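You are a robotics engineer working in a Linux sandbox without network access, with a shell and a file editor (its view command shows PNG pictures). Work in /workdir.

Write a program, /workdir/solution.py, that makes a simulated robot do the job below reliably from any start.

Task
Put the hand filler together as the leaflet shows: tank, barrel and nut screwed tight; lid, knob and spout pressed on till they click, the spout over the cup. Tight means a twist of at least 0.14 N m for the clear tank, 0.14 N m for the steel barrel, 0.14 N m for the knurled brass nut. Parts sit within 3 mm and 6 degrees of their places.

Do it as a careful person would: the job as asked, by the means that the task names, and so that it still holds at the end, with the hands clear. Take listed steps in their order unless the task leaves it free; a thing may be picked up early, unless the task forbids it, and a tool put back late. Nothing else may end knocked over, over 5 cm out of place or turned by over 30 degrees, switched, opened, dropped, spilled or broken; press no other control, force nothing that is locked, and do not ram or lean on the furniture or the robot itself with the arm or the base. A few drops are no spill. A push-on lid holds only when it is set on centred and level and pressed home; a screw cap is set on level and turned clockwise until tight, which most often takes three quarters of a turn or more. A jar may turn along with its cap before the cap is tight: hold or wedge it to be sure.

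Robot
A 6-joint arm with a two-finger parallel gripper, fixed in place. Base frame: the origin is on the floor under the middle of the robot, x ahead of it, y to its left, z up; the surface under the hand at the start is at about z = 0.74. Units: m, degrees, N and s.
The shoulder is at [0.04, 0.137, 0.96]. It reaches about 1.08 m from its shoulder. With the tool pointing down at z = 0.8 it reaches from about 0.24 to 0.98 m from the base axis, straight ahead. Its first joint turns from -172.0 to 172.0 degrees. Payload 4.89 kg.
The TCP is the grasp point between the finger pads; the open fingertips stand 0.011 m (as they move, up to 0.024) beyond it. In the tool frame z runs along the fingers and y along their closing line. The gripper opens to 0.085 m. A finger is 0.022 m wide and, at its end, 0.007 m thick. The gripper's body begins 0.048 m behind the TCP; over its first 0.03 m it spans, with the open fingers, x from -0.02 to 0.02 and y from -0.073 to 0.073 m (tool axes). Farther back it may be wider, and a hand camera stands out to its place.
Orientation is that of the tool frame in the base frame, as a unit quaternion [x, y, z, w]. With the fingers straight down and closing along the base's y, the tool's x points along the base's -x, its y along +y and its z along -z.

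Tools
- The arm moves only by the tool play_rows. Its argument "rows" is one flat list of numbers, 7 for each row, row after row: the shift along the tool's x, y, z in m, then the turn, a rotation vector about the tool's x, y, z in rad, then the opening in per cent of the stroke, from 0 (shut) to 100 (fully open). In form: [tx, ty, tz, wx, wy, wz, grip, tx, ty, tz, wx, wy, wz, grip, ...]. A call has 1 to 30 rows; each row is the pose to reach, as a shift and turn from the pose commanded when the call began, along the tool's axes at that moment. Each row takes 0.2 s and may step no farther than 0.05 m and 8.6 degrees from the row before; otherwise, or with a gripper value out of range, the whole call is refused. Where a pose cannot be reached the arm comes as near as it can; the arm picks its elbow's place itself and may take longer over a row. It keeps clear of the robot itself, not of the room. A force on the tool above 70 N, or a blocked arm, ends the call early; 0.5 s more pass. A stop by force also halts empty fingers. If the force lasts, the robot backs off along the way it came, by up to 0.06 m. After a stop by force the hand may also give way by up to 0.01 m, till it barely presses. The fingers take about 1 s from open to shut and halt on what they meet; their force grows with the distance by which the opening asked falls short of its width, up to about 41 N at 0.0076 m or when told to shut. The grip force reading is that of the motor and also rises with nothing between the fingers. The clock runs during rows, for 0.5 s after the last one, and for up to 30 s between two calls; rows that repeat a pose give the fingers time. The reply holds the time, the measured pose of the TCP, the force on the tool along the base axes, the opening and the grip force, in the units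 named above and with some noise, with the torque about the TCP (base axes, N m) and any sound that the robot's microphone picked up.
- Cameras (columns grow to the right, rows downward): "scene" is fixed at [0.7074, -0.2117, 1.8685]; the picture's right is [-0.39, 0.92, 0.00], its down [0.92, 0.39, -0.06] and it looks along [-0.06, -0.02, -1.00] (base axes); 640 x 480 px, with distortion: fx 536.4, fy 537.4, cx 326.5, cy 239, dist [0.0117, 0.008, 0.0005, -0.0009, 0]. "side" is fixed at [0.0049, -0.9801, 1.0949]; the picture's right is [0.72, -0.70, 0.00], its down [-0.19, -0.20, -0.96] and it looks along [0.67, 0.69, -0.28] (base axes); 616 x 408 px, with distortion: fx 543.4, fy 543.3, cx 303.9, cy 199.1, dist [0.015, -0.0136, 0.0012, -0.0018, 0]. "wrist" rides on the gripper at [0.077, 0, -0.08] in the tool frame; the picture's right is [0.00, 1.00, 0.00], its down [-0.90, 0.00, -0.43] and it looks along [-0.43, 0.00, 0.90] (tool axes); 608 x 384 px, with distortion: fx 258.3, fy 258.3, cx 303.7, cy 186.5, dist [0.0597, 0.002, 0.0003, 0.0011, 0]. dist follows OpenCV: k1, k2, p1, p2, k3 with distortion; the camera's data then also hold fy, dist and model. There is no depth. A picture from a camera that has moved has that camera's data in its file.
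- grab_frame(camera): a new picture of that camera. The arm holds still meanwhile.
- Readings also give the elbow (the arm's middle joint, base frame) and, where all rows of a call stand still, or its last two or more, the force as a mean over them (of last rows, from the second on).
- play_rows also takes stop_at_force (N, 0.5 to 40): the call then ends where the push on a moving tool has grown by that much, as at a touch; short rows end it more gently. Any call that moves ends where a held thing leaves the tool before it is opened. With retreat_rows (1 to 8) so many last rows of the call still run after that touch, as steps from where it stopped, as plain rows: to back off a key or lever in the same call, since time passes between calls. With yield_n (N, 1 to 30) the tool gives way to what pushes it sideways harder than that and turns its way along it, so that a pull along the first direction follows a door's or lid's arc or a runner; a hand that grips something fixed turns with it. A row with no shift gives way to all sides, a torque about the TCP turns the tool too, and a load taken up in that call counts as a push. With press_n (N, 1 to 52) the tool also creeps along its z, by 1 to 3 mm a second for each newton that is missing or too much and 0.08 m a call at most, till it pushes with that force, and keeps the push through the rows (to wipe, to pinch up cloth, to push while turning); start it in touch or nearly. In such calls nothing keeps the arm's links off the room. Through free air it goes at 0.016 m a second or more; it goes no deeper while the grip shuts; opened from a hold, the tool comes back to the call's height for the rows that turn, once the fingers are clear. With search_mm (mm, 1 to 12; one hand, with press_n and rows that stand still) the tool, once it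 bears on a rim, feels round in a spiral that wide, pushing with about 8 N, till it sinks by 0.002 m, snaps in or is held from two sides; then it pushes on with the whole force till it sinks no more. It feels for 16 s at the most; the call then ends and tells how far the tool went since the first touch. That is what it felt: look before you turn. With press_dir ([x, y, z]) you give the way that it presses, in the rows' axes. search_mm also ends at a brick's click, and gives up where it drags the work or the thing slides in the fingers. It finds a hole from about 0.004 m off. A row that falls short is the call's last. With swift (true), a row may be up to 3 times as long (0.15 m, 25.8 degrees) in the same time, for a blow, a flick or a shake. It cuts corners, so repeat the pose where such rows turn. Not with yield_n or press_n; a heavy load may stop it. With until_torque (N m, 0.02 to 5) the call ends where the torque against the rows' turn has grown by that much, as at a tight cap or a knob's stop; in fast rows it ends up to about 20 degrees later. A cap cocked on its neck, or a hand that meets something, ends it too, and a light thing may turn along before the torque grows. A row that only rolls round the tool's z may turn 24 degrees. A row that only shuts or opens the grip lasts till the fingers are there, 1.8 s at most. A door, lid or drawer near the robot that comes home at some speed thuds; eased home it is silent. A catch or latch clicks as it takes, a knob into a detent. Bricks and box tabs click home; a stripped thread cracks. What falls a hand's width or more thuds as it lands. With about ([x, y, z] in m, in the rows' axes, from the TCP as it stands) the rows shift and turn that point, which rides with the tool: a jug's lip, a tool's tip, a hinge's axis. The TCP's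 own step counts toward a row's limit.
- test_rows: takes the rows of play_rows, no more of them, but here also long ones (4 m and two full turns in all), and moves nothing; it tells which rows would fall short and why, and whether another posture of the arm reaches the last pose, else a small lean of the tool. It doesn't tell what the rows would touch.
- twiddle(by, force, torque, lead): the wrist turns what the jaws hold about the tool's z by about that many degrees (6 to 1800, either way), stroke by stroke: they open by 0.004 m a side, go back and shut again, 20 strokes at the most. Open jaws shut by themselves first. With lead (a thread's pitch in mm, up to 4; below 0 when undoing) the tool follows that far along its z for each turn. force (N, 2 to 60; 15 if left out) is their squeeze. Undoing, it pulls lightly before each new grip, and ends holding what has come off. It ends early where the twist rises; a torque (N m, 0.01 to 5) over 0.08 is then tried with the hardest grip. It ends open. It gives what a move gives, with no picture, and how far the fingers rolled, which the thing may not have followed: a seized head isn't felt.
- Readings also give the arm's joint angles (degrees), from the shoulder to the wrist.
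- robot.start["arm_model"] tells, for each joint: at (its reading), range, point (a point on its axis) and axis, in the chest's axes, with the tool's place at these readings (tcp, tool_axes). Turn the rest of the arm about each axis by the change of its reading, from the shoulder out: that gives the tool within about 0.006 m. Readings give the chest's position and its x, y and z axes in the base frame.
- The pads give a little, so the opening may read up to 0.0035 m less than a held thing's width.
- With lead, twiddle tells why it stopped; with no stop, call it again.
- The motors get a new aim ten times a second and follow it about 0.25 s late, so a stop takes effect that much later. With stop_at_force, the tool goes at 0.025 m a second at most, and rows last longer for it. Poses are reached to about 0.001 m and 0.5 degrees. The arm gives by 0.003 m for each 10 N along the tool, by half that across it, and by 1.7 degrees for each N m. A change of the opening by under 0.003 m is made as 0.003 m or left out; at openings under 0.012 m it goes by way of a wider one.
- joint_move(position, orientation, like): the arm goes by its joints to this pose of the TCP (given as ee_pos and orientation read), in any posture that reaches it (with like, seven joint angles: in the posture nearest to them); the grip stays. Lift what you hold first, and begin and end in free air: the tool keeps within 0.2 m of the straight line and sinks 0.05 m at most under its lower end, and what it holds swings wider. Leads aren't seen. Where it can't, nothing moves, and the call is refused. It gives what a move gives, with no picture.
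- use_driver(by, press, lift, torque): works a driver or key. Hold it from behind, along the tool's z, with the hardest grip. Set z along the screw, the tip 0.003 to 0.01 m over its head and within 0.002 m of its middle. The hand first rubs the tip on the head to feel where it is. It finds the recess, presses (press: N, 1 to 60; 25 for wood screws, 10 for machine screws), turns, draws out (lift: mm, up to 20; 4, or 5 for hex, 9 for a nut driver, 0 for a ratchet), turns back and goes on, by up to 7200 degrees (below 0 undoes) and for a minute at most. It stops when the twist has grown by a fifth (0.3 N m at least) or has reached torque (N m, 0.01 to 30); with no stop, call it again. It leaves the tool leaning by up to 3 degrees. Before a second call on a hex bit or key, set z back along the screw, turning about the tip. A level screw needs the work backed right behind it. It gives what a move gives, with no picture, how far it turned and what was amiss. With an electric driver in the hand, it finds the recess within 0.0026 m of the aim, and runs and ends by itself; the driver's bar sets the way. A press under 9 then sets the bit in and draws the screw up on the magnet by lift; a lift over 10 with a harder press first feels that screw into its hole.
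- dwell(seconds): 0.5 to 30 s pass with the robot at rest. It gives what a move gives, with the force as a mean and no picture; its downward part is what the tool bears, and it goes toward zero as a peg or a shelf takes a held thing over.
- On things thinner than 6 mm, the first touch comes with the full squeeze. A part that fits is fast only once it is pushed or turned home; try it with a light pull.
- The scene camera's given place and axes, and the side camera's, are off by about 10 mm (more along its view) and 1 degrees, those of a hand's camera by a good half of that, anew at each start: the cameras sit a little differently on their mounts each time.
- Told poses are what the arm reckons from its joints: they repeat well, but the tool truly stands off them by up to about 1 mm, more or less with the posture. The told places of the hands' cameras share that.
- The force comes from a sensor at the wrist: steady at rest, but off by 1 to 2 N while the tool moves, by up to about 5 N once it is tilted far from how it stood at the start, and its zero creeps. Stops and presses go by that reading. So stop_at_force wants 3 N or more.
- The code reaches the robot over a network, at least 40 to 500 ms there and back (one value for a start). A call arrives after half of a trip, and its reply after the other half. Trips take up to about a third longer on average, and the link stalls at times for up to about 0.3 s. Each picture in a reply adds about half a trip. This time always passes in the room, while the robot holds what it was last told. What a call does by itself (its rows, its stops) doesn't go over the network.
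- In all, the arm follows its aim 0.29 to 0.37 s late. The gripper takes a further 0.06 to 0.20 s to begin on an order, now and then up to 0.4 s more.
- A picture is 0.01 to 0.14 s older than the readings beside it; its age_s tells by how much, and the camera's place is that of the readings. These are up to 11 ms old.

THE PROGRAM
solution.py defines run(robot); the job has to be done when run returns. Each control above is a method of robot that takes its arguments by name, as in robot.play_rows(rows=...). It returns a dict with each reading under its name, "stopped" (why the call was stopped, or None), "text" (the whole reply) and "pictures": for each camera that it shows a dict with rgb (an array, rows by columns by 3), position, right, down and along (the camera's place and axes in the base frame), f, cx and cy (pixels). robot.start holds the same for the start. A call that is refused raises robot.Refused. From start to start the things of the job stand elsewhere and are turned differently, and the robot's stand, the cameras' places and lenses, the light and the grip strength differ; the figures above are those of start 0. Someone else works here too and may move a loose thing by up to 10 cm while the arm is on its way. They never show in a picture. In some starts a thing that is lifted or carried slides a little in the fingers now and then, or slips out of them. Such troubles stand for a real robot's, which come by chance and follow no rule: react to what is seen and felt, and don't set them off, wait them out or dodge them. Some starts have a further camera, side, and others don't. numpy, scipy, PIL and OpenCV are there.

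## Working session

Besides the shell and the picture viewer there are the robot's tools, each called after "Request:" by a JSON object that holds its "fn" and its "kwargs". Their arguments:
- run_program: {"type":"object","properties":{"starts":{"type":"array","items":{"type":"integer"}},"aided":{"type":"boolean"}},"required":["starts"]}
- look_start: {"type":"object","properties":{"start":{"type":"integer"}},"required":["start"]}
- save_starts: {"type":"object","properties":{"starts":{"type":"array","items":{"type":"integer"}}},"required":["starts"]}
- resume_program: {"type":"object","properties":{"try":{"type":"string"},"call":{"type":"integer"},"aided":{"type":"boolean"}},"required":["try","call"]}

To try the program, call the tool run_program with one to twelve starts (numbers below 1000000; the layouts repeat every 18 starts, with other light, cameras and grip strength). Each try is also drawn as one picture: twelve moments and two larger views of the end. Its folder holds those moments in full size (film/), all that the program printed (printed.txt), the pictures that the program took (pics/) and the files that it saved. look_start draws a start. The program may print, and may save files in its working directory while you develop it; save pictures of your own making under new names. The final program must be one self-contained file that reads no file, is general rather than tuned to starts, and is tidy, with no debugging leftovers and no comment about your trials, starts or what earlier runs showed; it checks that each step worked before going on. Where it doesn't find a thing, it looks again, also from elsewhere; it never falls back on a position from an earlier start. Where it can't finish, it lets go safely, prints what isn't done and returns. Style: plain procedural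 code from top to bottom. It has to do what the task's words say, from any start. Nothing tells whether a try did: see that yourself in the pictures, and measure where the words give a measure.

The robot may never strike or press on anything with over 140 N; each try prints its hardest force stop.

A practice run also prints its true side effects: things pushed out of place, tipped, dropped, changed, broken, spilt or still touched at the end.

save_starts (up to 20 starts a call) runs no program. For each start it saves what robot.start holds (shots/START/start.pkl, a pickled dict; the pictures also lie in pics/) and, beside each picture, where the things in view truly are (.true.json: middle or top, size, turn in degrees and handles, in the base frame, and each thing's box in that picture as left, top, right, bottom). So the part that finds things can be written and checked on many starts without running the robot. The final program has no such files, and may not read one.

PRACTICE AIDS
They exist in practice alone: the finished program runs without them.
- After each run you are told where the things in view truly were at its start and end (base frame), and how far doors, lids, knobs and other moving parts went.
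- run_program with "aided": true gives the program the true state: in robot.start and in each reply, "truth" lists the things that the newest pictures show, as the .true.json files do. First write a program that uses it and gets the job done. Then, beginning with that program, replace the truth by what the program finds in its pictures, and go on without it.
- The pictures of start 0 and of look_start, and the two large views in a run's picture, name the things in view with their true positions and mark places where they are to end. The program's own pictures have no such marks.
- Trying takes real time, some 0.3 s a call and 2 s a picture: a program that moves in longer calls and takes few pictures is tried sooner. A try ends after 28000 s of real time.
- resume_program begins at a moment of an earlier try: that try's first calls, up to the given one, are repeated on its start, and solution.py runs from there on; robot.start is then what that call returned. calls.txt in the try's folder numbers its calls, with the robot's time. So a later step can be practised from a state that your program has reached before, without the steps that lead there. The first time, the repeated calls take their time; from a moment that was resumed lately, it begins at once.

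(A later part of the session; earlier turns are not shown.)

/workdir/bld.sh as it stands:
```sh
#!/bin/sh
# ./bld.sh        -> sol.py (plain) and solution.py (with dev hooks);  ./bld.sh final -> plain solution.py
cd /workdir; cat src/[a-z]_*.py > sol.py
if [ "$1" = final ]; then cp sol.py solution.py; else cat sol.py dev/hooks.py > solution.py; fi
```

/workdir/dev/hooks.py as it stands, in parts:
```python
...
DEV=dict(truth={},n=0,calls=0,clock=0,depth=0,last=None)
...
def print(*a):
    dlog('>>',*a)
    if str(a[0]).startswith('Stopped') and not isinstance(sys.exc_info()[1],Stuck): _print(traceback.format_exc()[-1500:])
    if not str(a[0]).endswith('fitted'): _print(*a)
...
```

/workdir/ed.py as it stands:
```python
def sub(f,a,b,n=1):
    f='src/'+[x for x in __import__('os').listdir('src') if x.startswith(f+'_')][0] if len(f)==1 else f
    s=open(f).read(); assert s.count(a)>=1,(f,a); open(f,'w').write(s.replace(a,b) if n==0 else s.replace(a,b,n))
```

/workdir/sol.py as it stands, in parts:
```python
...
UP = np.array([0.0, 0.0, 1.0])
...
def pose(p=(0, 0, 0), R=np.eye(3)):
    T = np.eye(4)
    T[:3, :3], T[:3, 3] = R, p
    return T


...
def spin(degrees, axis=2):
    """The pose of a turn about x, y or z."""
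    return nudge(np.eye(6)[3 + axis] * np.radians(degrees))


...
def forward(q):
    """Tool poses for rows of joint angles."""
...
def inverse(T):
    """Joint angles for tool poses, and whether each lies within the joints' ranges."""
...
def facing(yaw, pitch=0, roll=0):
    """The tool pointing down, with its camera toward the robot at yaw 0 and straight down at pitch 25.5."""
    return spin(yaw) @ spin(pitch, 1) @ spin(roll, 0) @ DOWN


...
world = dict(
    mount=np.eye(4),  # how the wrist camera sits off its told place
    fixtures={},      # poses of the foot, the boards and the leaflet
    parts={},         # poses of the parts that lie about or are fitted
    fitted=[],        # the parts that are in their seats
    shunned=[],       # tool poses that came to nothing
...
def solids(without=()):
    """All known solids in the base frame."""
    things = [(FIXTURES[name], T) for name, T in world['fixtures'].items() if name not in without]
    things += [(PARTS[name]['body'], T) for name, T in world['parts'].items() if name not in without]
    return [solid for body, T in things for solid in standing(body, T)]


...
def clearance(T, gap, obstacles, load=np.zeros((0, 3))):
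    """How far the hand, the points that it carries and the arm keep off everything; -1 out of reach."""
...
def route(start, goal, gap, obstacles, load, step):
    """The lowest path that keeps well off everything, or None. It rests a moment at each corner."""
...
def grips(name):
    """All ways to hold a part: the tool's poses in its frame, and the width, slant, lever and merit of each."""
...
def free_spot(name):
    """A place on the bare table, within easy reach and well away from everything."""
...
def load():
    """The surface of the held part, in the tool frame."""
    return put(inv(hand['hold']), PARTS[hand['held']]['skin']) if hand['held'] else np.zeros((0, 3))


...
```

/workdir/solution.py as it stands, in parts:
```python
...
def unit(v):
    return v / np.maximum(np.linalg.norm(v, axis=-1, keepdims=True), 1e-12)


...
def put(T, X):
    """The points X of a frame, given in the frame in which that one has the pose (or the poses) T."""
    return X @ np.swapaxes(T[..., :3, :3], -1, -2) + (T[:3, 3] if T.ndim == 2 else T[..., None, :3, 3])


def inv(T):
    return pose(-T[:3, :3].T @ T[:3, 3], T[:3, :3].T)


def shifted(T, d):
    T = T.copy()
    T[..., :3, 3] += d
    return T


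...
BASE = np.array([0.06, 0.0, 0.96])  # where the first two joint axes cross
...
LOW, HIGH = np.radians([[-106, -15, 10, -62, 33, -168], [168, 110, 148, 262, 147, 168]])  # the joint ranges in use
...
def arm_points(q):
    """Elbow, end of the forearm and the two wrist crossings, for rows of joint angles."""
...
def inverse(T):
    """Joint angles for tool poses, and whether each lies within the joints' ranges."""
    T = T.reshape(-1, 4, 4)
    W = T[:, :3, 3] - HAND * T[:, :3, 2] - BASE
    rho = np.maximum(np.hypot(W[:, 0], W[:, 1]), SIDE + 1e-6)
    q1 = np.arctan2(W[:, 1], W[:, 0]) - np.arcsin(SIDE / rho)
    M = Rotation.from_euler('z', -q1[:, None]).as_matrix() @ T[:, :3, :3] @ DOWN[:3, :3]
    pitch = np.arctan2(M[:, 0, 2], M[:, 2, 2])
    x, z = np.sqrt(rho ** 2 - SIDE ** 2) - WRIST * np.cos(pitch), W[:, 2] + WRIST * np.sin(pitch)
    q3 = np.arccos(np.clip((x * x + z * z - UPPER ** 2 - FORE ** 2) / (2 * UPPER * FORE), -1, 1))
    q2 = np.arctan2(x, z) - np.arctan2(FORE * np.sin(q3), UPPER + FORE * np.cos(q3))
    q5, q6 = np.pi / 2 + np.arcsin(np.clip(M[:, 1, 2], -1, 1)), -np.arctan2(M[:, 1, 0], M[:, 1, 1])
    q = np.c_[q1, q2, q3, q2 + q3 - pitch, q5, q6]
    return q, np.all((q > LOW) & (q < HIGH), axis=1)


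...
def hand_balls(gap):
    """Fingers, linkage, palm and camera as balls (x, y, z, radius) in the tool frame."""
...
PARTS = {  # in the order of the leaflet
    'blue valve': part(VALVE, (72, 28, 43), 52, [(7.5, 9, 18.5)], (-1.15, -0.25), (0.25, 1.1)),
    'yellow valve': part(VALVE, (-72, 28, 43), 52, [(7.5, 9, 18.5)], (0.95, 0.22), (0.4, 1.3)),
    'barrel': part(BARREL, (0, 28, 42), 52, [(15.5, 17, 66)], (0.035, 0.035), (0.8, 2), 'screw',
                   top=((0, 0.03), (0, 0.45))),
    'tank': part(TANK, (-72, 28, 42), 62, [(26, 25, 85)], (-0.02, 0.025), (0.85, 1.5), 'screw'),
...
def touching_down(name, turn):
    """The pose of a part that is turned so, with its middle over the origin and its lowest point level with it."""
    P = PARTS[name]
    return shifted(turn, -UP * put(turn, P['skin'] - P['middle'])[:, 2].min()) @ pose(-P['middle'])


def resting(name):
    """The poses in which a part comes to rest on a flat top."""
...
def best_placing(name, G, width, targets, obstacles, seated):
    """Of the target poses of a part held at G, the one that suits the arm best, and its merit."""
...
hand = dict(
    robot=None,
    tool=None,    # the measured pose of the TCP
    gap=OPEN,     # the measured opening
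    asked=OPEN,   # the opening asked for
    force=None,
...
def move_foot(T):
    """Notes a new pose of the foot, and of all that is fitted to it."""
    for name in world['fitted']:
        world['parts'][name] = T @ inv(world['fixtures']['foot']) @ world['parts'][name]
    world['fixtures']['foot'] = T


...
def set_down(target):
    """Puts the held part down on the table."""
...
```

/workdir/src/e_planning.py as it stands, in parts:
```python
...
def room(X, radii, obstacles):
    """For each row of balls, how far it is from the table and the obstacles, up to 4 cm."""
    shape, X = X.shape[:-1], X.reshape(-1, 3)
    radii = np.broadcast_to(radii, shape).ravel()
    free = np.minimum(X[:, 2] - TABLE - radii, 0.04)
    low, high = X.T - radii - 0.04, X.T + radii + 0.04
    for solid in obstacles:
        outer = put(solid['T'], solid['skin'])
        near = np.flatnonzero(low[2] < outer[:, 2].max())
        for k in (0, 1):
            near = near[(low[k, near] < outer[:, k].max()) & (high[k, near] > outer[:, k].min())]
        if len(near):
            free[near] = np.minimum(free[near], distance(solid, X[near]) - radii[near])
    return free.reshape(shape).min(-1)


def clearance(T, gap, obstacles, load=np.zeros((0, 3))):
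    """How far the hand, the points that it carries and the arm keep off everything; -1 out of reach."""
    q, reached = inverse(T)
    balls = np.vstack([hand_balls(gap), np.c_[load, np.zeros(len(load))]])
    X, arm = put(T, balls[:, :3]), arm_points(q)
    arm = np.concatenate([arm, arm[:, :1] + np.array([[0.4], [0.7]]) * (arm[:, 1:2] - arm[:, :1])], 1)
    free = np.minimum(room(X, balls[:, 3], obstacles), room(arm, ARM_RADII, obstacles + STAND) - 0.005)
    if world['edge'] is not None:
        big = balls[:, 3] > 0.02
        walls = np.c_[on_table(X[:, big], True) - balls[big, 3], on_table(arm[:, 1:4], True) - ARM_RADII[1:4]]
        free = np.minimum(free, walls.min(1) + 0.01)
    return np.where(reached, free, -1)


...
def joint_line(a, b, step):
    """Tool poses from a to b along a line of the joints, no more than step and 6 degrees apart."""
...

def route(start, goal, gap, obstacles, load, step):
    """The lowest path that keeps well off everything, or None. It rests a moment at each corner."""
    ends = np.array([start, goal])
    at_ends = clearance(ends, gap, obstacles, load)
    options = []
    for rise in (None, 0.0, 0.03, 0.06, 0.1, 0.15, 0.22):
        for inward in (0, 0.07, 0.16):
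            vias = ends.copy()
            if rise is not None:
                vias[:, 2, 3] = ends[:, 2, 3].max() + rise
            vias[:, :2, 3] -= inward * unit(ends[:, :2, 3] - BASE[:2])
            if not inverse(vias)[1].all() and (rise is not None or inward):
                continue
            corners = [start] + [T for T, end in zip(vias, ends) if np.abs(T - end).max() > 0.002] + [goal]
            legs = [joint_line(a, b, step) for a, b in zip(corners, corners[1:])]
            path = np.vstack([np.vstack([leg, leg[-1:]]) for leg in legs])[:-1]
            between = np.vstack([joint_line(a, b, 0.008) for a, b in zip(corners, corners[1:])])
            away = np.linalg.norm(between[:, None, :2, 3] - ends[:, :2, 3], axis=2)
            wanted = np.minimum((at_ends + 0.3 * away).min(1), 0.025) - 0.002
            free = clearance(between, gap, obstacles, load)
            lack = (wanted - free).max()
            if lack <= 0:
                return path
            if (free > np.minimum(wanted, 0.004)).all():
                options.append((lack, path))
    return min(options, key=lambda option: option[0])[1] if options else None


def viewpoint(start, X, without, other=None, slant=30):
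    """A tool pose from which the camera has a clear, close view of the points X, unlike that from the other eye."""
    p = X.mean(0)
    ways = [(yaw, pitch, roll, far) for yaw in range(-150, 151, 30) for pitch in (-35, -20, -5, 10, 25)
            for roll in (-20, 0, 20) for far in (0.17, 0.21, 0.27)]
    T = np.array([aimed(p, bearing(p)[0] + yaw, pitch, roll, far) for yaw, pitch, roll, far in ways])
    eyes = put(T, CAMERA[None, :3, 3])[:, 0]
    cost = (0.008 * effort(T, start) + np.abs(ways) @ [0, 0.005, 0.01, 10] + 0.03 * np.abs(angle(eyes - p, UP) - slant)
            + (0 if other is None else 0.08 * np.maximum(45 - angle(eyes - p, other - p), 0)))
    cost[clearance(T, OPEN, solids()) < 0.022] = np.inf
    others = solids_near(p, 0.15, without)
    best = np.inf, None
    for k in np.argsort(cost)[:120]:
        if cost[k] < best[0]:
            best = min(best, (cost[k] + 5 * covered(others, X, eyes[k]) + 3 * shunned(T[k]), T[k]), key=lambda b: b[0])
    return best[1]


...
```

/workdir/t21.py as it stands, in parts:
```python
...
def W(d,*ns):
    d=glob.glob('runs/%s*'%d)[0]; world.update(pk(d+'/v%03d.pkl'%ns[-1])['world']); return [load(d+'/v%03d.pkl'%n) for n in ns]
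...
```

```bash
cd /workdir && cat src/b_things.py | sed -n 55,90p; cat src/d_finding.py
```

```text
TANK = [lathe([(0, 20), (14, 20), (15, 0), (18.7, 0), (18.7, 12), (26, 24), (26, 85), (23.2, 85), (23.2, 25), (0, 25)],
              [(18.7, 0), (18.7, 12), (26, 40), (26, 55), (26, 70), (26, 85), (23.2, 85)], bore=23.2, contrast=0.035)]
SPRING = [lathe([(0, 0), (8.3, 0), (8.3, 30), (0, 30)], [(8.3, 0), (8.3, 30)])]
STRAINER = [lathe([(0, 0), (22.5, 0), (22.5, 4.4), (19.5, 4.4), (19.5, 2), (5.8, 2), (5.8, 59.5), (0, 59.5)],
                  [(22.5, 0), (22.5, 4.4), (19.5, 4.4), (5.8, 2), (5.6, 59.5)])]
PISTON = [lathe([(0, 0), (9, 0), (9, 12), (5.9, 12), (5.9, 80.5), (4.7, 82), (0, 82)],
                [(9, 0), (9, 12), (5.9, 80.5), (4.7, 82)], contrast=0.06)]
LID = [lathe([(0, 7), (26.3, 7), (26.3, 0), (29.1, 0), (29, 12.4), (7.9, 12.6), (7.9, 25.4), (0, 25.4)],
             [(26.3, 0), (29.1, 0), (29, 12.4), (7.9, 12.6), (7.9, 25.4)])]
NUT = [lathe([(6.1, 10), (13.5, 10), (13.5, 0), (18.9, 0), (18.5, 16), (6.1, 16), (6.1, 10)],
             [(6.1, 10), (13.5, 0), (18.9, 0), (18.45, 16), (6.1, 16)])]
RING = [lathe([(6.2, 0), (12, 0), (12, 12), (6.2, 12), (6.2, 0)], [(6.2, 0), (12, 0), (12, 12), (6.2, 12)])]
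KNOB = [lathe([(0, 12), (6.1, 12), (6.1, 2), (8.2, 0), (16.7, 0), (16.6, 21.7), (0, 21.7)],
              [(6.1, 2), (8.2, 0), (16.7, 0), (16.6, 21.7)])]
CUP = [lathe([(0, 0), (16.7, 0), (18.4, 18), (20.1, 36), (17.7, 36), (14.7, 4), (0, 4)],
             [(16.7, 0), (20.1, 36), (17.7, 36), (14.7, 4)])]
SPOUT = [lathe([(0, 20), (11, 20), (11, 0), (15, 0), (15, 45), (0, 45)], [(11, 0), (15, 0), (15, 45)]),
         tube((0, -15, 36), spin(90, 0), 44, 2.7), tube((0, -62, 22), np.eye(4), 11, 2.6)]

PARTS = {  # in the order of the leaflet
    'blue valve': part(VALVE, (72, 28, 43), 52, [(7.5, 9, 18.5)], (-1.15, -0.25), (0.25, 1.1)),
    'yellow valve': part(VALVE, (-72, 28, 43), 52, [(7.5, 9, 18.5)], (0.95, 0.22), (0.4, 1.3)),
    'barrel': part(BARREL, (0, 28, 42), 52, [(15.5, 17, 66)], (0.035, 0.035), (0.8, 2), 'screw',
                   top=((0, 0.03), (0, 0.45))),
    'tank': part(TANK, (-72, 28, 42), 62, [(26, 25, 85)], (-0.02, 0.025), (0.85, 1.5), 'screw'),
    'spring': part(SPRING, (0, 28, 56), 119, [(8.3, 1, 29)], (0.8, 0.07), (0.25, 0.9), 'sink', either_end=True),
    'strainer': part(STRAINER, (-72, 28, 66), 127, [(6, 8, 59)], (-0.17, 0.55), (0.2, 0.9)),
    'piston': part(PISTON, (0, 28, 86), 119, [(5.9, 20, 80)], (-0.02, 0.03), (0.3, 2), top=((0.02, 0.03), (0.7, 2))),
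    'lid': part(LID, (-72, 28, 120), 127, [(7.9, 14, 25), (29.1, 0.5, 12)], (0.01, 0.02), (0.15, 0.52), 'press'),
    'nut': part(NUT, (0, 28, 109), 168, [(18.8, 0.5, 15.5)], (1.12, 0.18), (0.3, 1.4), 'screw'),
    'ring': part(RING, (0, 28, 125), 168, [(12, 0.5, 11.5)], (1.15, -0.47), (0.2, 0.9), either_end=True),
    'knob': part(KNOB, (0, 28, 156), 168, [(16.7, 0.5, 21)], (0.01, 0.02), (0.15, 0.52), 'press'),
    'cup': part(CUP, (72, -34, 7), 11, [(20, 29, 36), (17.5, 1, 10)], (1.6, -0.2), (0.15, 1.0)),
    'spout': part(SPOUT, (72, 28, 42), 62, [(15, 1, 44)], (0.05, 0.025), (1.0, 2), 'press', round_=False),
}


# ---------------------------------------------------------------- finding things

FLAT = np.array([0.01, 0.01, 0, 0, 0, 0.05])  # how far the first guess of a thing on the table may be off
CELL = 0.004  # the step of the search grid
FOUND = 0.145  # the least score of a part that is really there


def solids(without=()):
    """All known solids in the base frame."""
    things = [(FIXTURES[name], T) for name, T in world['fixtures'].items() if name not in without]
    things += [(PARTS[name]['body'], T) for name, T in world['parts'].items() if name not in without]
    return [solid for body, T in things for solid in standing(body, T)]


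def solids_near(p, reach, without=()):
    return [solid for solid in solids(without) if distance(solid, p[None])[0] < reach]


def seat_of(name):
    return world['fixtures']['foot'] @ pose(PARTS[name]['seat'])


def turned_over(name, T):
    return T @ pose(UP * PARTS[name]['height']) @ spin(180, 1)


def at_seat(name, above=0.012, T=None, any_way=False):
    """Whether a part sits in its seat, or no more than so far above it. The piston has play in the barrel."""
    P, slack = PARTS[name], 2 if name == 'piston' else 1
    T = inv(seat_of(name)) @ (world['parts'][name] if T is None else T)
    if P['either_end'] and T[2, 2] < 0:
        T = turned_over(name, T)
    off = (put(T, P['middle']) - P['middle']) / slack
    lean = max(angle(T[:3, 2], UP) / slack, 0 if P['round'] or any_way else angle(T[:3, 0], np.eye(3)[0]))
    return np.hypot(*off[:2]) < 0.003 and -0.003 < off[2] < above and lean < 6


def showing(views, p, most=3):
    """The pictures that show a place from nearest by."""
    around = p + lattice((0.012, 0.012, 0), 0.012)
    views = [view for view in views if in_sight(view, around).mean() > 0.6]
    return sorted(views, key=lambda view: np.linalg.norm(view['eye'] - p))[:most]


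def find_fixture(views, name, centre, span, yaws):
    """The pose and the score of a foot, board or leaflet within span of the centre."""
    body, offsets = FIXTURES[name], lattice((span, span, 0), 0.01)
    scores = np.array([scan(views, body, pose(centre) @ spin(yaw), offsets, 4, 100) for yaw in yaws])
    found = []
    for k in np.argsort(-scores.max(1))[:6]:
        T = pose(centre + offsets[scores[k].argmax()]) @ spin(yaws[k])
        found.append(fit(views, body, T, FLAT, (9, 7, 5, 3, 2, 2)))
    return max(found, key=lambda f: f[1])


def foot_in(view):
    """The pose and the score of the foot as one picture alone shows it, near where it is expected."""
    offsets, fits = lattice((0.024, 0.024, 0), 0.003), []
    for yaw in (-1.5, 0, 1.5):
        T = world['fixtures']['foot'] @ spin(yaw)
        T = shifted(T, offsets[scan([view], FIXTURES['foot'], T, offsets, 2).argmax()])
        fits.append(fit([view], FIXTURES['foot'], T, np.repeat([0.005, 0.02], 3), (6, 5, 4, 3, 2, 1.5, 1.5)))
    return max(fits, key=lambda f: f[1])


def calibrate(views):
    """Finds the wrist camera's true seat, and the foot with it, from pictures all round the foot.

    Returns whether the pictures agree with each other."""
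    slack, corners = np.repeat([0.005, 0.01], 3), skin(FIXTURES['foot'][:2])

    def state(x):
        return world['fixtures']['foot'] @ nudge(x[:6] * FLAT), nudge(x[6:] * slack)

    def misses(x):
        T, mount = state(x)
        shown = [project(dict(view, C=mount @ inv(view['told'])), put(T, corners))[0] for view in views]
        return np.r_[x, (np.array(shown) - seen).ravel()]

    for _ in range(2):
        alone = [foot_in(place_view(view)) for view in views]
        seen = np.array([project(view, put(T, corners))[0] for view, (T, score) in zip(views, alone)])
        T, world['mount'] = state(least_squares(misses, np.zeros(12), loss='soft_l1').x)
        world['fixtures']['foot'], together = fit(views, FIXTURES['foot'], T, FLAT, (4, 3, 2, 2, 1.5), mount=slack)
    return together > max(0.3, 0.85 * np.mean([score for T, score in alone]))


def ground(centre, span):
    """A square grid of places on the table, the boards and the foot."""
    n = 2 * round(span / CELL) + 1
    X = lattice((span, span, 0), CELL) + [centre[0], centre[1], TABLE]
    for name, T in world['fixtures'].items():
        for top in standing(FIXTURES[name][:{'foot': 2, 'leaflet': 0}.get(name, 1)], T):
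            over = np.all(np.abs(put(inv(top['T']), X)[:, :2]) < top['half'][:2], axis=1)
            X[over, 2] = top['T'][2, 3] + top['half'][2]
    return X.reshape(n, n, 3)


def grounded(name, T):
    """The pose raised or lowered till the middle of the part's lowest side is level with the top under it."""
    P = PARTS[name]
    heights = put(T, P['skin'] if abs(T[2, 2]) < 0.999 else np.outer([0, P['height']], UP))[:, 2]
    return shifted(T, UP * (ground(put(T, P['middle']), 0)[0, 0, 2] - heights.min()))


def learn_table(views):
    """The colour of the table, and its outline as far as the pictures show it."""
    around = lattice((0.5, 0.5, 0), 0.01) + world['fixtures']['foot'][:3, 3]
    around = around[bearing(around)[1] < bearing(world['fixtures']['foot'][:3, 3])[1]]
    seen = np.vstack([sample(view['image'], project(view, around[in_sight(view, around)])[0]) for view in views])
    green = seen[:, 1] / seen.mean(1)
    world['table'] = np.median(seen[np.abs(green - np.percentile(green, 75)) < 0.015], axis=0)
    X = ground(world['fixtures']['foot'][:3, 3], 0.9)[::3, ::3]
    bare = ndimage.binary_opening(vote(views, X, *BARE) > 0.55, iterations=2)
    patches = ndimage.label(ndimage.binary_dilation(bare, iterations=3))[0] * bare
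    top = X[patches == np.bincount(patches[bare]).argmax()]
    world['edge'] = cv2.convexHull(top[:, :2].astype(np.float32))[:, 0]


def on_table(X, walls=False):
    """How far inside the table's outline the places lie; with walls, only its ends and its far side count."""
    inward = unit(np.roll(world['edge'], -1, axis=0) - world['edge'])[:, ::-1] * [-1, 1]
    offset = (world['edge'] * inward).sum(1)
    counts = (inward @ BASE[:2] - offset > 0.2) | (not walls)
    return (X[..., :2] @ inward[counts].T - offset[counts]).min(-1, initial=9)


def touching_down(name, turn):
    """The pose of a part that is turned so, with its middle over the origin and its lowest point level with it."""
    P = PARTS[name]
    return shifted(turn, -UP * put(turn, P['skin'] - P['middle'])[:, 2].min()) @ pose(-P['middle'])


def resting(name):
    """The poses in which a part comes to rest on a flat top."""
    P = PARTS[name]
    if P['round']:
        leans = np.arange(0, 91 if P['either_end'] else 181)
        height = np.array([-put(spin(lean, 1), P['skin'] - P['middle'])[:, 2].min() for lean in leans])
        turns = [spin(lean, 1) for lean in leans[height <= ndimage.minimum_filter1d(height, 9, mode='mirror')]]
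    else:
        turns = [np.eye(4), spin(180, 1), spin(90, 1) @ spin(11), spin(90, 1) @ spin(169)]
    return [touching_down(name, turn) for turn in turns]


def tint_score(views, name, T):
    """How well the pictures show a part's colour where it would be."""
    P = PARTS[name]
    inner = np.array([(r * 0.7 * np.cos(a), r * 0.7 * np.sin(a), z0 + (z1 - z0) * k) for r, z0, z1 in P['holds']
                      for k in (0.3, 0.7) for a in np.arange(5) * 1.257])
    score = np.sort(vote(views, put(T, inner), P['tint'], P['shade']))[len(inner) // 3:].mean()
    if P['top'] and T[2, 2] > 0.9:
        score = max(score, vote(views, put(T, lattice((0.003, 0.003, 0), 0.003) + UP * P['height']), *P['top']).mean())
    return score


def as_solid(views, name):
    """The pictures as they suit a part: for the spring, its colour alone, with the gaps between its coils filled."""
    if name != 'spring':
        return views
    for view in views:
        if 'coil' not in view:
            like = likeness(colours(view), PARTS[name]['tint'], (0.12, 2)).astype(np.float32)
            like = cv2.GaussianBlur(np.minimum(3 * like, 1), (0, 0), 0.6)
            like = cv2.morphologyEx(like, cv2.MORPH_CLOSE, cv2.getStructuringElement(cv2.MORPH_ELLIPSE, (13, 13)))
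            view['coil'] = dict(image=np.dstack([60 + 80 * like] * 3), maps={})
    return [dict(view, **view['coil']) for view in views]


def refine(views, name, T, off=0.003, level=True):
    """A part's fitted pose, and how well the edges bear it out in every picture and every direction.

    A part that stands on end stays level, unless told otherwise."""
    P, seen = PARTS[name], as_solid(views, name)
    lean = 0 if level and abs(T[2, 2]) > 0.9999 else 0.12
    loose = [off, off, off, lean, lean, 0 if P['round'] and not lean else 0.15]
    others = solids_near(put(T, P['middle']), 0.09, (name, 'tank'))
    T = fit(seen, P['body'], T, loose, pivot=P['middle'], others=others)[0]
    shares = []
    for view, solid_view in zip(views, seen):
        X, uv, across, strength, length = match(solid_view, P['body'], T, 1.5, others)
        miss = ((project(view, put(T, X))[0] - uv) * across).sum(1)
        heading = np.round(np.arctan2(across[:, 1], across[:, 0]) / np.pi * 6).astype(int) % 6
        new = 1 - P['grey'] * sample(known_edges(view), uv, cv2.INTER_NEAREST)
        hits, tries = (np.bincount(heading, new * w, 6) for w in (strength / (1 + (miss / 0.6) ** 2), length))
        shares.append((hits + 0.3) / (tries + 3))
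    return T, np.exp(np.log(shares).mean())


def poses_at(views, name, p, span, turns, spread=1):
    """Fits of a part within span of the place p, from the turns that look most promising."""
    P = PARTS[name]
    offsets, seen = lattice(span, 0.003), as_solid(views, name)
    tried = []
    for turn in turns:
        yaws = [0] if P['round'] and abs(turn[2, 2]) > 0.9999 else range(0, 360, 10 if P['height'] > 0.04 else 15)
        scores = np.array([scan(seen, P['body'], pose(p) @ spin(yaw) @ turn, offsets, spread) for yaw in yaws])
        best = scores.max(1)
        peaks = np.flatnonzero(best >= ndimage.maximum_filter1d(best, 3, mode='wrap'))
        tried += [(best[k], pose(p + offsets[scores[k].argmax()]) @ spin(yaws[k]) @ turn)
                  for k in peaks[np.argsort(-best[peaks])][:2]]
    tried.sort(key=lambda t: -t[0])
    return [refine(views, name, T) for score, T in tried[:6] if score > 0.7 * tried[0][0]]


def could_rest(name, T):
    """How believable a pose is: a part neither floats nor sinks into other things, and mostly lies flat."""
    X = put(T, PARTS[name]['skin'])
    upright, above = abs(T[2, 2]) > 0.9, X[:, 2].min() - TABLE
    afloat = min([above] + [distance(solid, X).min() for solid in solids_near(X.mean(0), 0.07, (name,))])
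    holding = ['parts board', 'fittings board'] if upright else []
    if upright and np.linalg.norm((T - seat_of(name))[:2, 3]) < 0.008 and X[:, 2].min() > seat_of(name)[2, 3] - 0.004:
        holding += ['foot', *world['fitted']]
    others = solids_near(X.mean(0), 0.07, (name, *holding)) + standing([SHADE], world['fixtures']['leaflet'])
    sunk = -min([above] + [distance(dict(solid, bore=0), X).min() for solid in others])
    flat = min(abs(angle(T[:3, 2], UP) - angle(turn[:3, 2], UP)) for turn in resting(name)) < 2
    on_foot = 'foot' not in holding and ground(X.mean(0), 0)[0, 0, 2] > TABLE + 0.009
    middle = put(T, PARTS[name]['middle'])
    doubts = sum(other == name and np.linalg.norm(p - middle) < 0.015 for other, p in world['doubted'])
    return (1 if flat else 0.9) * (0.7 if on_foot else 1) * 0.8 ** doubts / (1 + (max(afloat, sunk, 0) / 0.007) ** 2)


def best_first(fits):
    return sorted(fits, key=lambda f: -f[1])


def ranked(views, name, fits):
    """The fits, best first, weighed by the part's colour and by whether it could rest so."""
    return best_first([(T, score * tint_score(views, name, T) ** 0.5 * could_rest(name, T)) for T, score in fits])


def candidates(views, name, centre, span, expected=()):
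    """Scored poses of a part: where it is expected, and wherever its colour shows within span of the centre."""
    P = PARTS[name]
    X = ground(centre, span)
    lifted = X + UP * np.clip(P['height'] / 2, 0.008, 0.02)
    strange = name if name == 'piston' else None  # it has the colour of the boards
    like = vote(views, lifted, P['tint'], P['shade'], strange)
    if P['top']:
        like = np.maximum(like, 2 * vote(views, X + UP * P['height'], *P['top'], strange) ** 2)
    like *= on_table(X) > 0.012
    for solid in solids((name,)) + standing([SHADE], world['fixtures']['leaflet']):
        some = like > 0.05
        like[some] *= distance(dict(solid, bore=0), lifted[some]) > 0.002
    like = ndimage.gaussian_filter(like, P['holds'][:, 0].max() / CELL / 2)
    peaks = np.argwhere((like >= ndimage.maximum_filter(like, 11)) & (like > max(0.06, 0.3 * like.max())))
    found = []
    for T in expected:
        near = showing(views, put(T, P['middle']))
        T, score = ranked(near, name, [refine(near, name, T, 0.002)])[0] if near else (T, FOUND)
        found.append((T, 1.5 * score))
    for k, (i, j) in enumerate(sorted(peaks, key=lambda ij: -like[tuple(ij)])[:24]):
        if k >= 8 and any(score > 1.3 * FOUND for T, score in found):
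            break
        near = showing(views, lifted[i, j])
        reach = 0.008 + 0.3 * max(P['height'], P['radius'])
        found += ranked(near, name, poses_at(near, name, X[i, j], (reach, reach, 0), resting(name)))[:1]
    return best_first(found)


def explained(views, name, T):
    """How much of the pictures' edges a pose accounts for, less a share of those that it misses."""
    matches = [match(view, PARTS[name]['body'], T, 1.5, ()) for view in as_solid(views, name)]
    return sum(strength.sum() - 0.2 * length.sum() for *_, strength, length in matches)


def study(views, name, guess):
    """The pose and the score of a part that close pictures show near the guess, however it lies."""
    P = PARTS[name]
    middle = put(guess, P['middle'])
    fits = [refine(views, name, guess), refine(views, name, guess, level=False)]
    turns = [pose(R=turn[:3, :3]) @ pose(-P['middle']) for turn in resting(name)]
    if P['round']:
        turns += [spin(lean, 1) @ pose(-P['middle']) for lean in range(15, 90 if P['either_end'] else 180, 15)]
    else:
        turns += [spin(90, 1) @ spin(roll) @ pose(-P['middle']) for roll in range(-180, 1, 20)]
    fits += poses_at(views, name, middle, (0.009, 0.009, 0.006), turns, 2)
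    T, score = ranked(views, name, fits)[0]
    rivals = [guess, turned_over(name, T)] + [T @ spin(yaw) for yaw in (-12, -8, -4, 4, 8, 12) if not P['round']]
    fits = [(T, score)] + ranked(views, name, [refine(views, name, rival) for rival in rivals])
    return max((f for f in fits if f[1] >= 0.7 * score), key=lambda f: explained(views, name, f[0]))
```

```bash
cd /workdir && tail -45 runs/035_start217/log.txt | cut -c1-200; sed -n 70,80p runs/033_start217/calls.txt | cut -c1-200; ls runs/033_start217
```

```text
  41    98   check foot 0.61 shift [0.6 0.2 0.5] err [1.  0.5 0.5]
  42   100   play n=3 z 843 min 833 end 833 got 833 miss 0.8 [57.2, 34.0, 0.0, 93.3, 127.4, 89.9, -0.9]
  42   100   aim_at_seat -> hold err [ 0.5 -0.2 -0.5] lean 0/1 v18 
  43   102   ~ play_rows stopped in row 10: touch  F [-0.5 -0.5  0.3] gap 14.9   
  43   102   play n=10 z 833 min 817 end 817 got 819 miss 2.0 [57.2, 35.1, 0.0, 93.9, 129.2, 90.1, -0.9]
  43   102   lower -> left 2.0 F [-0.5 -0.5  0.3] 
  44   104   play n=2 z 819 min 819 end 819 got 819 miss 0.1 [57.2, 35.1, 0.0, 93.9, 129.2, 90.1, -0.9]
  45   105   play n=6 z 819 min 827 end 859 got 858 miss 0.6 [57.2, 31.9, 0.0, 92.4, 124.4, 90.1, -0.9]
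  46   107   play n=3 z 858 min 864 end 869 got 870 miss 1.1 [56.8, 29.3, 0.0, 96.3, 130.6, 89.1, -12.0]
  48   113   play n=22 z 870 min 869 end 869 got 869 miss 0.6 [55.4, 32.2, 0.0, 89.1, 117.9, 85.8, -133.5]
  49   113   check foot 0.53 shift [-0.3 -0.1  0.1] err [0.7 0.4 0.6]
  49   113   study -> blue valve 0.33 err [0.  0.2 0.4] lean 0/0 v20 
  49   113   locate -> off seat [-0.1 -0.3 -0.6] 
  49   113  >> blue valve: fitted
  49   113  fit_part yellow valve
  50   118   play n=10 z 869 min 825 end 825 got 825 miss 0.4 [67.9, 9.7, 0.0, 131.7, 137.7, 87.2, -140.5]
  52   123   play n=22 z 825 min 824 end 825 got 825 miss 0.2 [68.7, 7.6, 0.0, 137.7, 149.7, 88.2, -19.3]
  53   123   check parts board 0.56 shift [ 0.3 -0.1  0.3] err [-0.2 -0.1  0.3]
  53   123   study -> yellow valve 0.48 err [0.1 0.  1.5] lean 1/0 v22 
  53   123   plan_fitting -> merit 3.1 slant 0 tilt 1>0 side 7.5 tipz 11.7 r 0.42 tgt lean 0 
  54   127   play n=2 z 825 min 816 end 816 got 817 miss 1.2 [69.8, 10.0, 0.0, 134.9, 145.6, 90.0, -22.0]
  55   127   prelook 0.57 shift [0.3 0.5 0. ] err [0.4 0.5 0.4] lean 1/0 v23
  56   129   play n=4 z 817 min 796 end 796 got 796 miss 0.7 [69.9, 13.6, 0.0, 135.6, 149.9, 90.0, -21.4]
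  57   131   play n=6 z 796 min 776 end 776 got 776 miss 0.2 [69.9, 16.9, 0.0, 136.2, 153.8, 90.0, -21.4]
  58   132   play n=2 z 776 min 776 end 776 got 776 miss 0.1 [69.9, 16.9, 0.0, 136.1, 153.5, 90.1, -21.5]
  59   134   play n=7 z 776 min 784 end 821 got 821 miss 0.8 [69.8, 9.6, 0.0, 134.3, 144.4, 90.1, -21.6]
  59   134   pick -> gap 14.9 F [-0.3 -0.4  0.2] 
  60   139   play n=18 z 821 min 839 end 845 got 844 miss 1.4 [52.8, 17.5, 0.0, 117.7, 134.9, 90.0, -5.5]
  61   139   check foot 0.50 shift [ 0.2 -0.1 -0.2] err [0.9 0.3 0.4]
  62   140   play n=3 z 844 min 833 end 833 got 833 miss 0.8 [52.4, 18.7, 0.0, 118.7, 137.4, 89.7, -5.9]
  62   140   aim_at_seat -> hold err [-0.2  0.4 -0.5] lean 0/1 v24 
  63   143   ~ play_rows stopped in row 9: touch  F [-0.4 -0.4  1. ] gap 14.9   
  63   143   play n=9 z 833 min 817 end 817 got 819 miss 2.7 [52.7, 20.1, 0.0, 119.4, 139.9, 90.1, -5.7]
  63   143   lower -> left 2.7 F [-0.4 -0.4  1. ] 
  64   144   play n=2 z 819 min 819 end 819 got 819 miss 0.0 [52.7, 20.1, 0.0, 119.4, 139.9, 90.1, -5.7]
  65   146   play n=5 z 819 min 829 end 859 got 860 miss 0.4 [52.7, 15.7, 0.0, 117.5, 133.5, 90.1, -5.6]
  66   148   play n=3 z 860 min 864 end 869 got 869 miss 0.3 [52.0, 13.0, 0.0, 121.1, 139.2, 88.8, -15.5]
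  68   153   play n=22 z 869 min 868 end 869 got 869 miss 0.5 [50.7, 15.7, 0.0, 114.4, 126.3, 86.4, -136.8]
  69   153   check foot 0.50 shift [-0.5 -0.1 -0.2] err [0.4 0.2 0.2]
  69   153   study -> yellow valve 0.43 err [0.5 0.4 1.4] lean 0/0 v26 
  69   153   locate -> off seat [ 0.2 -0.7  0.9] 
  69   153  >> yellow valve: fitted
  69   153  >> Stopped: dev stop. Not done: barrel, tank, spring, strainer, piston, lid, nut, ring, knob, cup, spout
  70   156  play n=4 z 869 min 889 end 929 got 930 miss 0.5 [50.7, 10.6, 0.0, 110.2, 117.0, 86.4, -136.8]
  70   156  >> END calls 70 clock 156.3 cpu 69 fitted 2
70 161.1 s grab_frame
71 162.4 s play_rows
72 164.5 s play_rows
73 166.0 s play_rows
74 168.1 s play_rows
75 170.3 s play_rows
76 174.1 s play_rows
77 176.2 s play_rows
78 178.2 s play_rows
79 178.3 s grab_frame
80 183.5 s play_rows
calls.txt
film
film.png
pics
printed.txt
solution.py
```

```bash
cd /workdir && ./bld.sh final && cat > t30.py <<'E'
from t21 import *
W('035_start217',22)
S=pose([0.0072,0.3824,0.8123],Rotation.from_quat([-0.265,0.885,0.112,0.366]).as_matrix())
print(np.degrees(inverse(S)[0]),inverse(S)[1])
name='yellow valve'
world['parts'][name]=pose([0.022,0.392,0.7475])@spin(90,1)
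spot=free_spot(name); print(spot)
G,fig=grips(name)
obst=solids((name,))
for slant in (45,-45):
 for yw in range(0,360,45):
  goal=pose(spot+UP*0.035)@facing(yw,slant)
  if not inverse(goal)[1][0]: continue
  path=route(S,goal,0.015,obst,np.zeros((0,3)),0.022)
  if path is None: print(slant,yw,None); continue
  c=clearance(path,0.015,obst)
  print(slant,yw,len(path),'min z %.3f'%path[:,2,3].min(),'min clear %.3f'%c[c>-1].min(), 'p9',path[min(8,len(path)-1),:3,3])
E
OMP_NUM_THREADS=1 python t30.py
```

```text
[[101.5084  26.9934 147.9794 195.6583 130.9132  60.3803]] [ True]
[0.472  0.3172 0.74  ]
45 0 43 min z 0.775 min clear 0.010 p9 [0.0465 0.4134 0.892 ]
45 45 41 min z 0.775 min clear 0.010 p9 [0.0494 0.418  0.8977]
45 90 36 min z 0.775 min clear 0.010 p9 [0.0859 0.4268 0.8547]
45 135 34 min z 0.775 min clear 0.010 p9 [0.1043 0.417  0.8375]
45 180 35 min z 0.775 min clear -0.002 p9 [0.098  0.4142 0.8393]
45 225 40 min z 0.775 min clear -0.008 p9 [0.0728 0.4068 0.8529]
45 270 49 min z 0.775 min clear 0.010 p9 [0.0395 0.3948 0.8927]
45 315 49 min z 0.775 min clear 0.010 p9 [0.0396 0.4007 0.8913]
-45 0 35 min z 0.775 min clear -0.002 p9 [0.098  0.4142 0.8393]
-45 45 38 min z 0.775 min clear -0.008 p9 [0.0777 0.4082 0.8519]
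-45 90 49 min z 0.775 min clear 0.010 p9 [0.0395 0.3948 0.8927]
-45 135 49 min z 0.775 min clear 0.010 p9 [0.0396 0.4007 0.8913]
-45 180 53 min z 0.775 min clear 0.010 p9 [0.0357 0.4063 0.8969]
-45 225 45 min z 0.775 min clear 0.010 p9 [0.0434 0.414  0.8994]
-45 270 36 min z 0.775 min clear 0.010 p9 [0.0859 0.4268 0.8547]
-45 315 34 min z 0.775 min clear 0.010 p9 [0.1043 0.417  0.8375]
```

```bash
cd /workdir && cat > t30.py <<'E'
from t21 import *
W('035_start217',22)
S=pose([0.0072,0.3824,0.8123],Rotation.from_quat([-0.265,0.885,0.112,0.366]).as_matrix())
q=inverse(S)[0]; q[0,2]=np.radians(148.03); S=forward(q)[0]
print(np.degrees(inverse(S)[0]),inverse(S)[1])
name='yellow valve'
world['parts'][name]=pose([0.022,0.392,0.7475])@spin(90,1)
spot=free_spot(name); print(spot)
obst=solids((name,))
for slant in (45,):
 for yw in range(0,360,30):
  goal=pose(spot+UP*0.035)@facing(yw,slant)
  if not inverse(goal)[1][0]: continue
  path=route(S,goal,0.015,obst,np.zeros((0,3)),0.022)
  if path is None: print(slant,yw,None); continue
  c=clearance(path,0.015,obst)
  d=np.linalg.norm(path[:,:2,3]-[0.1003,0.4534],axis=1); k=d.argmin()
  print(slant,yw,len(path),'min z %.3f'%path[:,2,3].min(),'min clear %.3f'%c[c>-1].min(), 'nearest row',k+1,path[k,:3,3])
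E
OMP_NUM_THREADS=1 python t30.py; cat runs/034_start217/printed.txt | cut -c1-200 | head -40
```

```text
[[101.5084  26.9934 148.03   195.6583 130.9132  60.3803]] [False]
[0.472  0.3172 0.74  ]
45 0 30 min z 0.709 min clear -0.060 nearest row 7 [0.1048 0.4362 0.7459]
45 30 28 min z 0.717 min clear -0.052 nearest row 6 [0.0962 0.4397 0.7559]
45 60 27 min z 0.732 min clear -0.037 nearest row 6 [0.0995 0.4388 0.7643]
45 90 26 min z 0.753 min clear -0.022 nearest row 6 [0.1035 0.4303 0.777 ]
45 120 26 min z 0.773 min clear 0.003 nearest row 6 [0.1042 0.4192 0.793 ]
45 150 26 min z 0.775 min clear 0.010 nearest row 6 [0.1037 0.4153 0.8037]
45 180 27 min z 0.775 min clear -0.002 nearest row 7 [0.1146 0.4182 0.8004]
45 240 29 min z 0.747 min clear -0.023 nearest row 7 [0.1028 0.414  0.7698]
45 270 35 min z 0.725 min clear -0.042 nearest row 9 [0.1058 0.4097 0.7527]
45 300 36 min z 0.713 min clear -0.053 nearest row 9 [0.1051 0.4127 0.7444]
45 330 33 min z 0.708 min clear -0.060 nearest row 8 [0.1063 0.4245 0.7423]
clock: 170.3
ee_pos: [0.1003, 0.4534, 0.7722]
orientation: [-0.306, 0.913, -0.07, 0.259]
force: [-1.4, -1.3, 4.9]
wrist_torque: [0.0, 0.12, 0.03]
finger_gap: 0.0149
grasp_force: 24.1
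joint angles: [83.7, 27.6, 0.0, 132.1, 165.6, 120.7, 45.0]
elbow: [0.0751, 0.197, 1.337]
joints allow a turn about the tool's z of: [130.0, -220.0]
chest position: [0.0009, 0.0011, 0.9601]
chest axes: [[1.0, -0.0005, -0.0008], [0.0005, 1.0, -0.0009], [0.0008, 0.0009, 1.0]]
stops so far: 1, the hardest at 92 N
stopped in row 9: the force on the tool passed its limit at 92 N (the readings are from after the stop); the commanded pose is now the measured one
[('yellow valve', [0.113, 0.453, 0.748], 72), ('blue valve', [0.3, 0.618, 0.792], 0), ('filler parts board', [0.053, 0.606, 0.749], 0)]
```

```bash
cd /workdir && python - <<'E'
import pickle,glob
f=sorted(glob.glob('shots/*/start.pkl'))[0]
d=pickle.load(open(f,'rb'))
for j in d['arm_model']['joints'] if 'joints' in d['arm_model'] else d['arm_model'].items(): print(j)
E
cat ed.py; cat dev/scatter.py; cat lg.sh; grep -n "inverse(" src/*.py | cut -c1-150
```

```text
('at', [8.32, 1.02, 0.0, 103.79, 104.76, 89.87, 8.42])
('range', [[-170.0, 170.0], [-95.0, 112.0], [0.0, 0.0], [2.0, 164.0], [-66.0, 273.0], [-170.0, 170.0], [-175.0, 175.0]])
('point', [[0.06, 0.0, 0.0], [0.04, 0.1365, 0.0], [0.04, 0.1365, 0.0], [0.0665, 0.008, 0.4249], [0.4415, 0.0629, 0.3247], [0.4231, 0.1885, 0.3247], [0.5219, 0.2032, 0.2247]])
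('axis', [[0.0, 0.0, 1.0], [-0.1447, 0.9895, 0.0], [0.0, 0.0, 0.0], [-0.1447, 0.9895, 0.0], [0.1447, -0.9895, 0.0], [-0.9895, -0.1447, 0.0008], [-0.0011, 0.0021, -1.0]])
('slides', [False, False, False, False, False, False, False])
('tcp', [0.5218, 0.2035, 0.0826])
('tool_axes', [[-1.0, 0.0017, 0.0011], [0.0017, 1.0, 0.0021], [-0.0011, 0.0021, -1.0]])
def sub(f,a,b,n=1):
    f='src/'+[x for x in __import__('os').listdir('src') if x.startswith(f+'_')][0] if len(f)==1 else f
    s=open(f).read(); assert s.count(a)>=1,(f,a); open(f,'w').write(s.replace(a,b) if n==0 else s.replace(a,b,n))

# ---- DEV stress test: put parts down in odd poses, forget them, then do the job
_gb=get_bearings
def get_bearings(start):
    _gb(start)
    rng=np.random.default_rng(int(abs(start['pictures']['scene']['position'][0])*1e6))
    names=['piston']+list(rng.choice(['strainer','spring','nut','ring','lid','blue valve','yellow valve','cup','knob'],4,replace=False))
    for name in names:
        try:
            recover(); locate(name); plan=plan_fitting(name) or plan_standing(name)
            if not plan: continue
            pick(name,plan); P=PARTS[name]; foot=world['fixtures']['foot'][:3,3]
            for _ in range(300):
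                p=place_at(bearing(foot)[0]+rng.uniform(-35,35),rng.uniform(0.45,0.85))
                if on_table(p)<0.1 or np.linalg.norm((p-foot)[:2])<0.13: continue
                R=facing(bearing(p)[0]+rng.uniform(-90,90),rng.choice([-1,1])*rng.uniform(40,65),rng.uniform(-20,20))@inv(hand['hold']); R[:3,3]=0
                T=pose(p+UP*rng.uniform(0.03,0.06))@touching_down(name,R)@hand['hold']
                if clearance(T[None],hand['gap']+0.02,solids((name,)),load())[0]>0.015: break
            travel(T); hand['held']=None; set_grip(hand['gap']+0.02); straight(shifted(hand['tool'],UP*0.05)); world['parts'].pop(name)
            print('scattered',name,p)
        except (Trouble,Stuck) as t: print('scatter',name,t)
    world['shunned']=[]; survey(); print('after scatter',[(n,t.get('tilt')) for n in names for t in [TRUTH.get(TN[n],{})]])
TRUTH={}
_lk2=look
def look():
    v=_lk2(); TRUTH.update(DEV['truth']); return v
#!/bin/sh
grep -v -E "check |fit_part|prelook" runs/$1*/log.txt | sed -e 's/ lean / L/g; s/shift \[[-0. ]*\] swing -*0.0//; s/=> err.*v/v/; s/  */ /g; s/play_rows //' | cut -c1-${2:-150}
src/a_geometry.py:110:def inverse(T):
src/e_planning.py:30:    q, reached = inverse(T)
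src/e_planning.py:44:    return (np.degrees(np.abs(inverse(a)[0] - inverse(b)[0])) * [1, 1, 1, 1, 1, 0.4]).max(1)
src/e_planning.py:49:    qa, qb = inverse(np.array([a, b]))[0]
src/e_planning.py:69:            if not inverse(vias)[1].all() and (rise is not None or inward):
src/e_planning.py:165:    q, reached = inverse(T)
src/e_planning.py:167:    keep = reached & (tilt < 62) & inverse(shifted(T, UP * (P['mouth'] - P['seat'][2] + 0.02 if seated else LIFT)))[1]
src/e_planning.py:204:    q, reached = inverse(T[kept])
src/e_planning.py:206:    kept = kept[reached & inverse(shifted(T[kept], UP * LIFT))[1]]
src/g_job.py:248:        if inverse(goal)[1][0]:
```

```bash
cd /workdir && python - <<'E'
from ed import sub
sub('a','''def inverse(T):
    """Joint angles for tool poses, and whether each lies within the joints' ranges."""''','''def inverse(T, slack=0):
    """Joint angles for tool poses, and whether each lies within the joints' ranges, widened by slack degrees."""''')
sub('a','return q, np.all((q > LOW) & (q < HIGH), axis=1)','return q, np.all((q > LOW - np.radians(slack)) & (q < HIGH + np.radians(slack)), axis=1)')
sub('e','''def clearance(T, gap, obstacles, load=np.zeros((0, 3))):
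    """How far the hand, the points that it carries and the arm keep off everything; -1 out of reach."""
    q, reached = inverse(T)
    balls = np.vstack([hand_balls(gap), np.c_[load, np.zeros(len(load))]])
    X, arm = put(T, balls[:, :3]), arm_points(q)
''','''def freedom(T, gap, obstacles, load):
    """How far the hand, the points that it carries and the arm keep off everything."""
    balls = np.vstack([hand_balls(gap), np.c_[load, np.zeros(len(load))]])
    X, arm = put(T, balls[:, :3]), arm_points(inverse(T)[0])
''')
sub('e','''    return np.where(reached, free, -1)
''','''    return free


def clearance(T, gap, obstacles):
    """The freedom of the empty hand at these poses, or -1 where the arm does not reach."""
    return np.where(inverse(T)[1], freedom(T, gap, obstacles, np.zeros((0, 3))), -1)
''')
s=open('src/e_planning.py').read()
a,b=s.index('def route('),s.index('def viewpoint(')
s=s[:a]+'''def route(start, goal, gap, obstacles, load, step):
    """The lowest path that keeps well off everything, or None. It rests a moment at each corner.

    Near its ends it may be as close to things as the ends are, but that never excuses touching the table."""
    if not inverse(goal, 2)[1][0]:
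        return None
    ends = np.array([start, goal])
    at_ends, off_table = freedom(ends, gap, obstacles, load), min(freedom(ends, gap, [], load).min() - 0.001, 0.004)
    options = []
    for rise, inward in product((None, 0.0, 0.03, 0.06, 0.1, 0.15, 0.22), (0, 0.07, 0.16, -0.06)):
        vias = ends.copy()
        if rise is not None:
            vias[:, 2, 3] = ends[:, 2, 3].max() + rise
        vias[:, :2, 3] -= inward * unit(ends[:, :2, 3] - BASE[:2])
        if not inverse(vias, 2)[1].all() and (rise is not None or inward):
            continue
        corners = [start] + [T for T, end in zip(vias, ends) if np.abs(T - end).max() > 0.002] + [goal]
        between = np.vstack([joint_line(a, b, 0.008) for a, b in zip(corners, corners[1:])])
        away = np.linalg.norm(between[:, None, :2, 3] - ends[:, :2, 3], axis=2)
        wanted = np.minimum((at_ends + 0.3 * away).min(1), 0.025) - 0.002
        free = freedom(between, gap, obstacles, load)
        if (free >= np.minimum(wanted, 0.004)).all() and freedom(between, gap, [], load).min() > off_table:
            legs = [joint_line(a, b, step) for a, b in zip(corners, corners[1:])]
            options.append(((wanted - free).max(), np.vstack([np.vstack([leg, leg[-1:]]) for leg in legs])[:-1]))
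            if options[-1][0] <= 0:
                break
    return min(options, key=lambda option: option[0])[1] if options else None


'''+s[b:]
open('src/e_planning.py','w').write(s)
sub('g','if inverse(goal)[1][0]:','if inverse(goal, 2)[1][0]:')
sub('dev/scatter.py',"if clearance(T[None],hand['gap']+0.02,solids((name,)),load())[0]>0.015: break","if inverse(T)[1][0] and freedom(T[None],hand['gap']+0.02,solids((name,)),load())[0]>0.015: break")
E
./bld.sh final; OMP_NUM_THREADS=1 python t30.py; cp dev/final_v1.py solution.py
```

```text
[[101.5084  26.9934 148.03   195.6583 130.9132  60.3803]] [False]
[0.472  0.3172 0.74  ]
45 0 43 min z 0.775 min clear 0.010 nearest row 13 [0.1089 0.4389 0.8702]
45 30 41 min z 0.775 min clear 0.010 nearest row 12 [0.1001 0.4429 0.8811]
45 60 40 min z 0.775 min clear 0.010 nearest row 12 [0.1038 0.4418 0.8892]
45 90 36 min z 0.775 min clear 0.010 nearest row 10 [0.1036 0.4323 0.852 ]
45 120 34 min z 0.775 min clear 0.010 nearest row 9 [0.1042 0.4203 0.8312]
45 150 34 min z 0.775 min clear 0.010 nearest row 9 [0.1037 0.4152 0.8412]
45 180 35 min z 0.775 min clear -0.002 nearest row 10 [0.1145 0.417  0.8388]
45 240 40 min z 0.775 min clear 0.006 nearest row 12 [0.1134 0.4153 0.8357]
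45 270 49 min z 0.775 min clear 0.010 nearest row 15 [0.1059 0.41   0.8626]
45 300 46 min z 0.775 min clear 0.010 nearest row 13 [0.1055 0.4142 0.8153]
45 330 47 min z 0.775 min clear 0.010 nearest row 14 [0.1066 0.4259 0.8628]
```

```bash
cd /workdir && python - <<'E'
from ed import sub
sub('g','''        name = hand['held']
        T = world['parts'][name]
        X = put(pose(R=T[:3, :3]), PARTS[name]['skin'])
        set_down(pose(free_spot(name) - UP * X[:, 2].min(), T[:3, :3]))
''','''        name = hand['held']
        spot, as_it_is = pose(free_spot(name)), touching_down(name, pose(R=world['parts'][name][:3, :3]))
        for turn in (np.eye(4), as_it_is, *resting(name)):
            targets = np.array([spot @ spin(yaw) @ turn for yaw in range(0, 360, 20)])
            target, merit = best_placing(name, hand['hold'], hand['gap'], targets, solids((name,)), False)
            if merit > -np.inf:
                return set_down(target)
        set_down(spot @ as_it_is)
''')
E
cat > dev/faults.py <<'E'

# ---- DEV: forced faults
FA=set()
def once(k):
    if k in FA: return False
    FA.add(k); print('FAULT',k); return True
_ph=press_home
def press_home(*a):
    if hand['held'] and hand['held']!='spout' and once('nopress '+hand['held']): return False
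    return _ph(*a)
_pf,_ps=plan_fitting,plan_standing
def plan_fitting(n):
    p=_pf(n)
    if p and n=='spout' and once('spout yaw'): p['target']=p['target']@spin(14)
    if n in('spring','cup') and 'room '+n not in FA: return None
    return p
def plan_standing(n):
    if n in('spring','cup') and sys._getframe(2).f_code.co_name=='fit_part' and once('room '+n): return None
    return _ps(n)
_ins=insert
def insert(n,t):
    if n in('tank','ring') and once('foot '+n):
        F=world['fixtures']['foot']; G=shifted(F,[0.04,-0.04,0] if n=='tank' else [-0.015,0.02,0])@spin(8); move_foot(G); t=G@inv(F)@t
    return _ins(n,t)
E
./bld.sh; cat dev/faults.py >> solution.py
```

```text
(no output)
```

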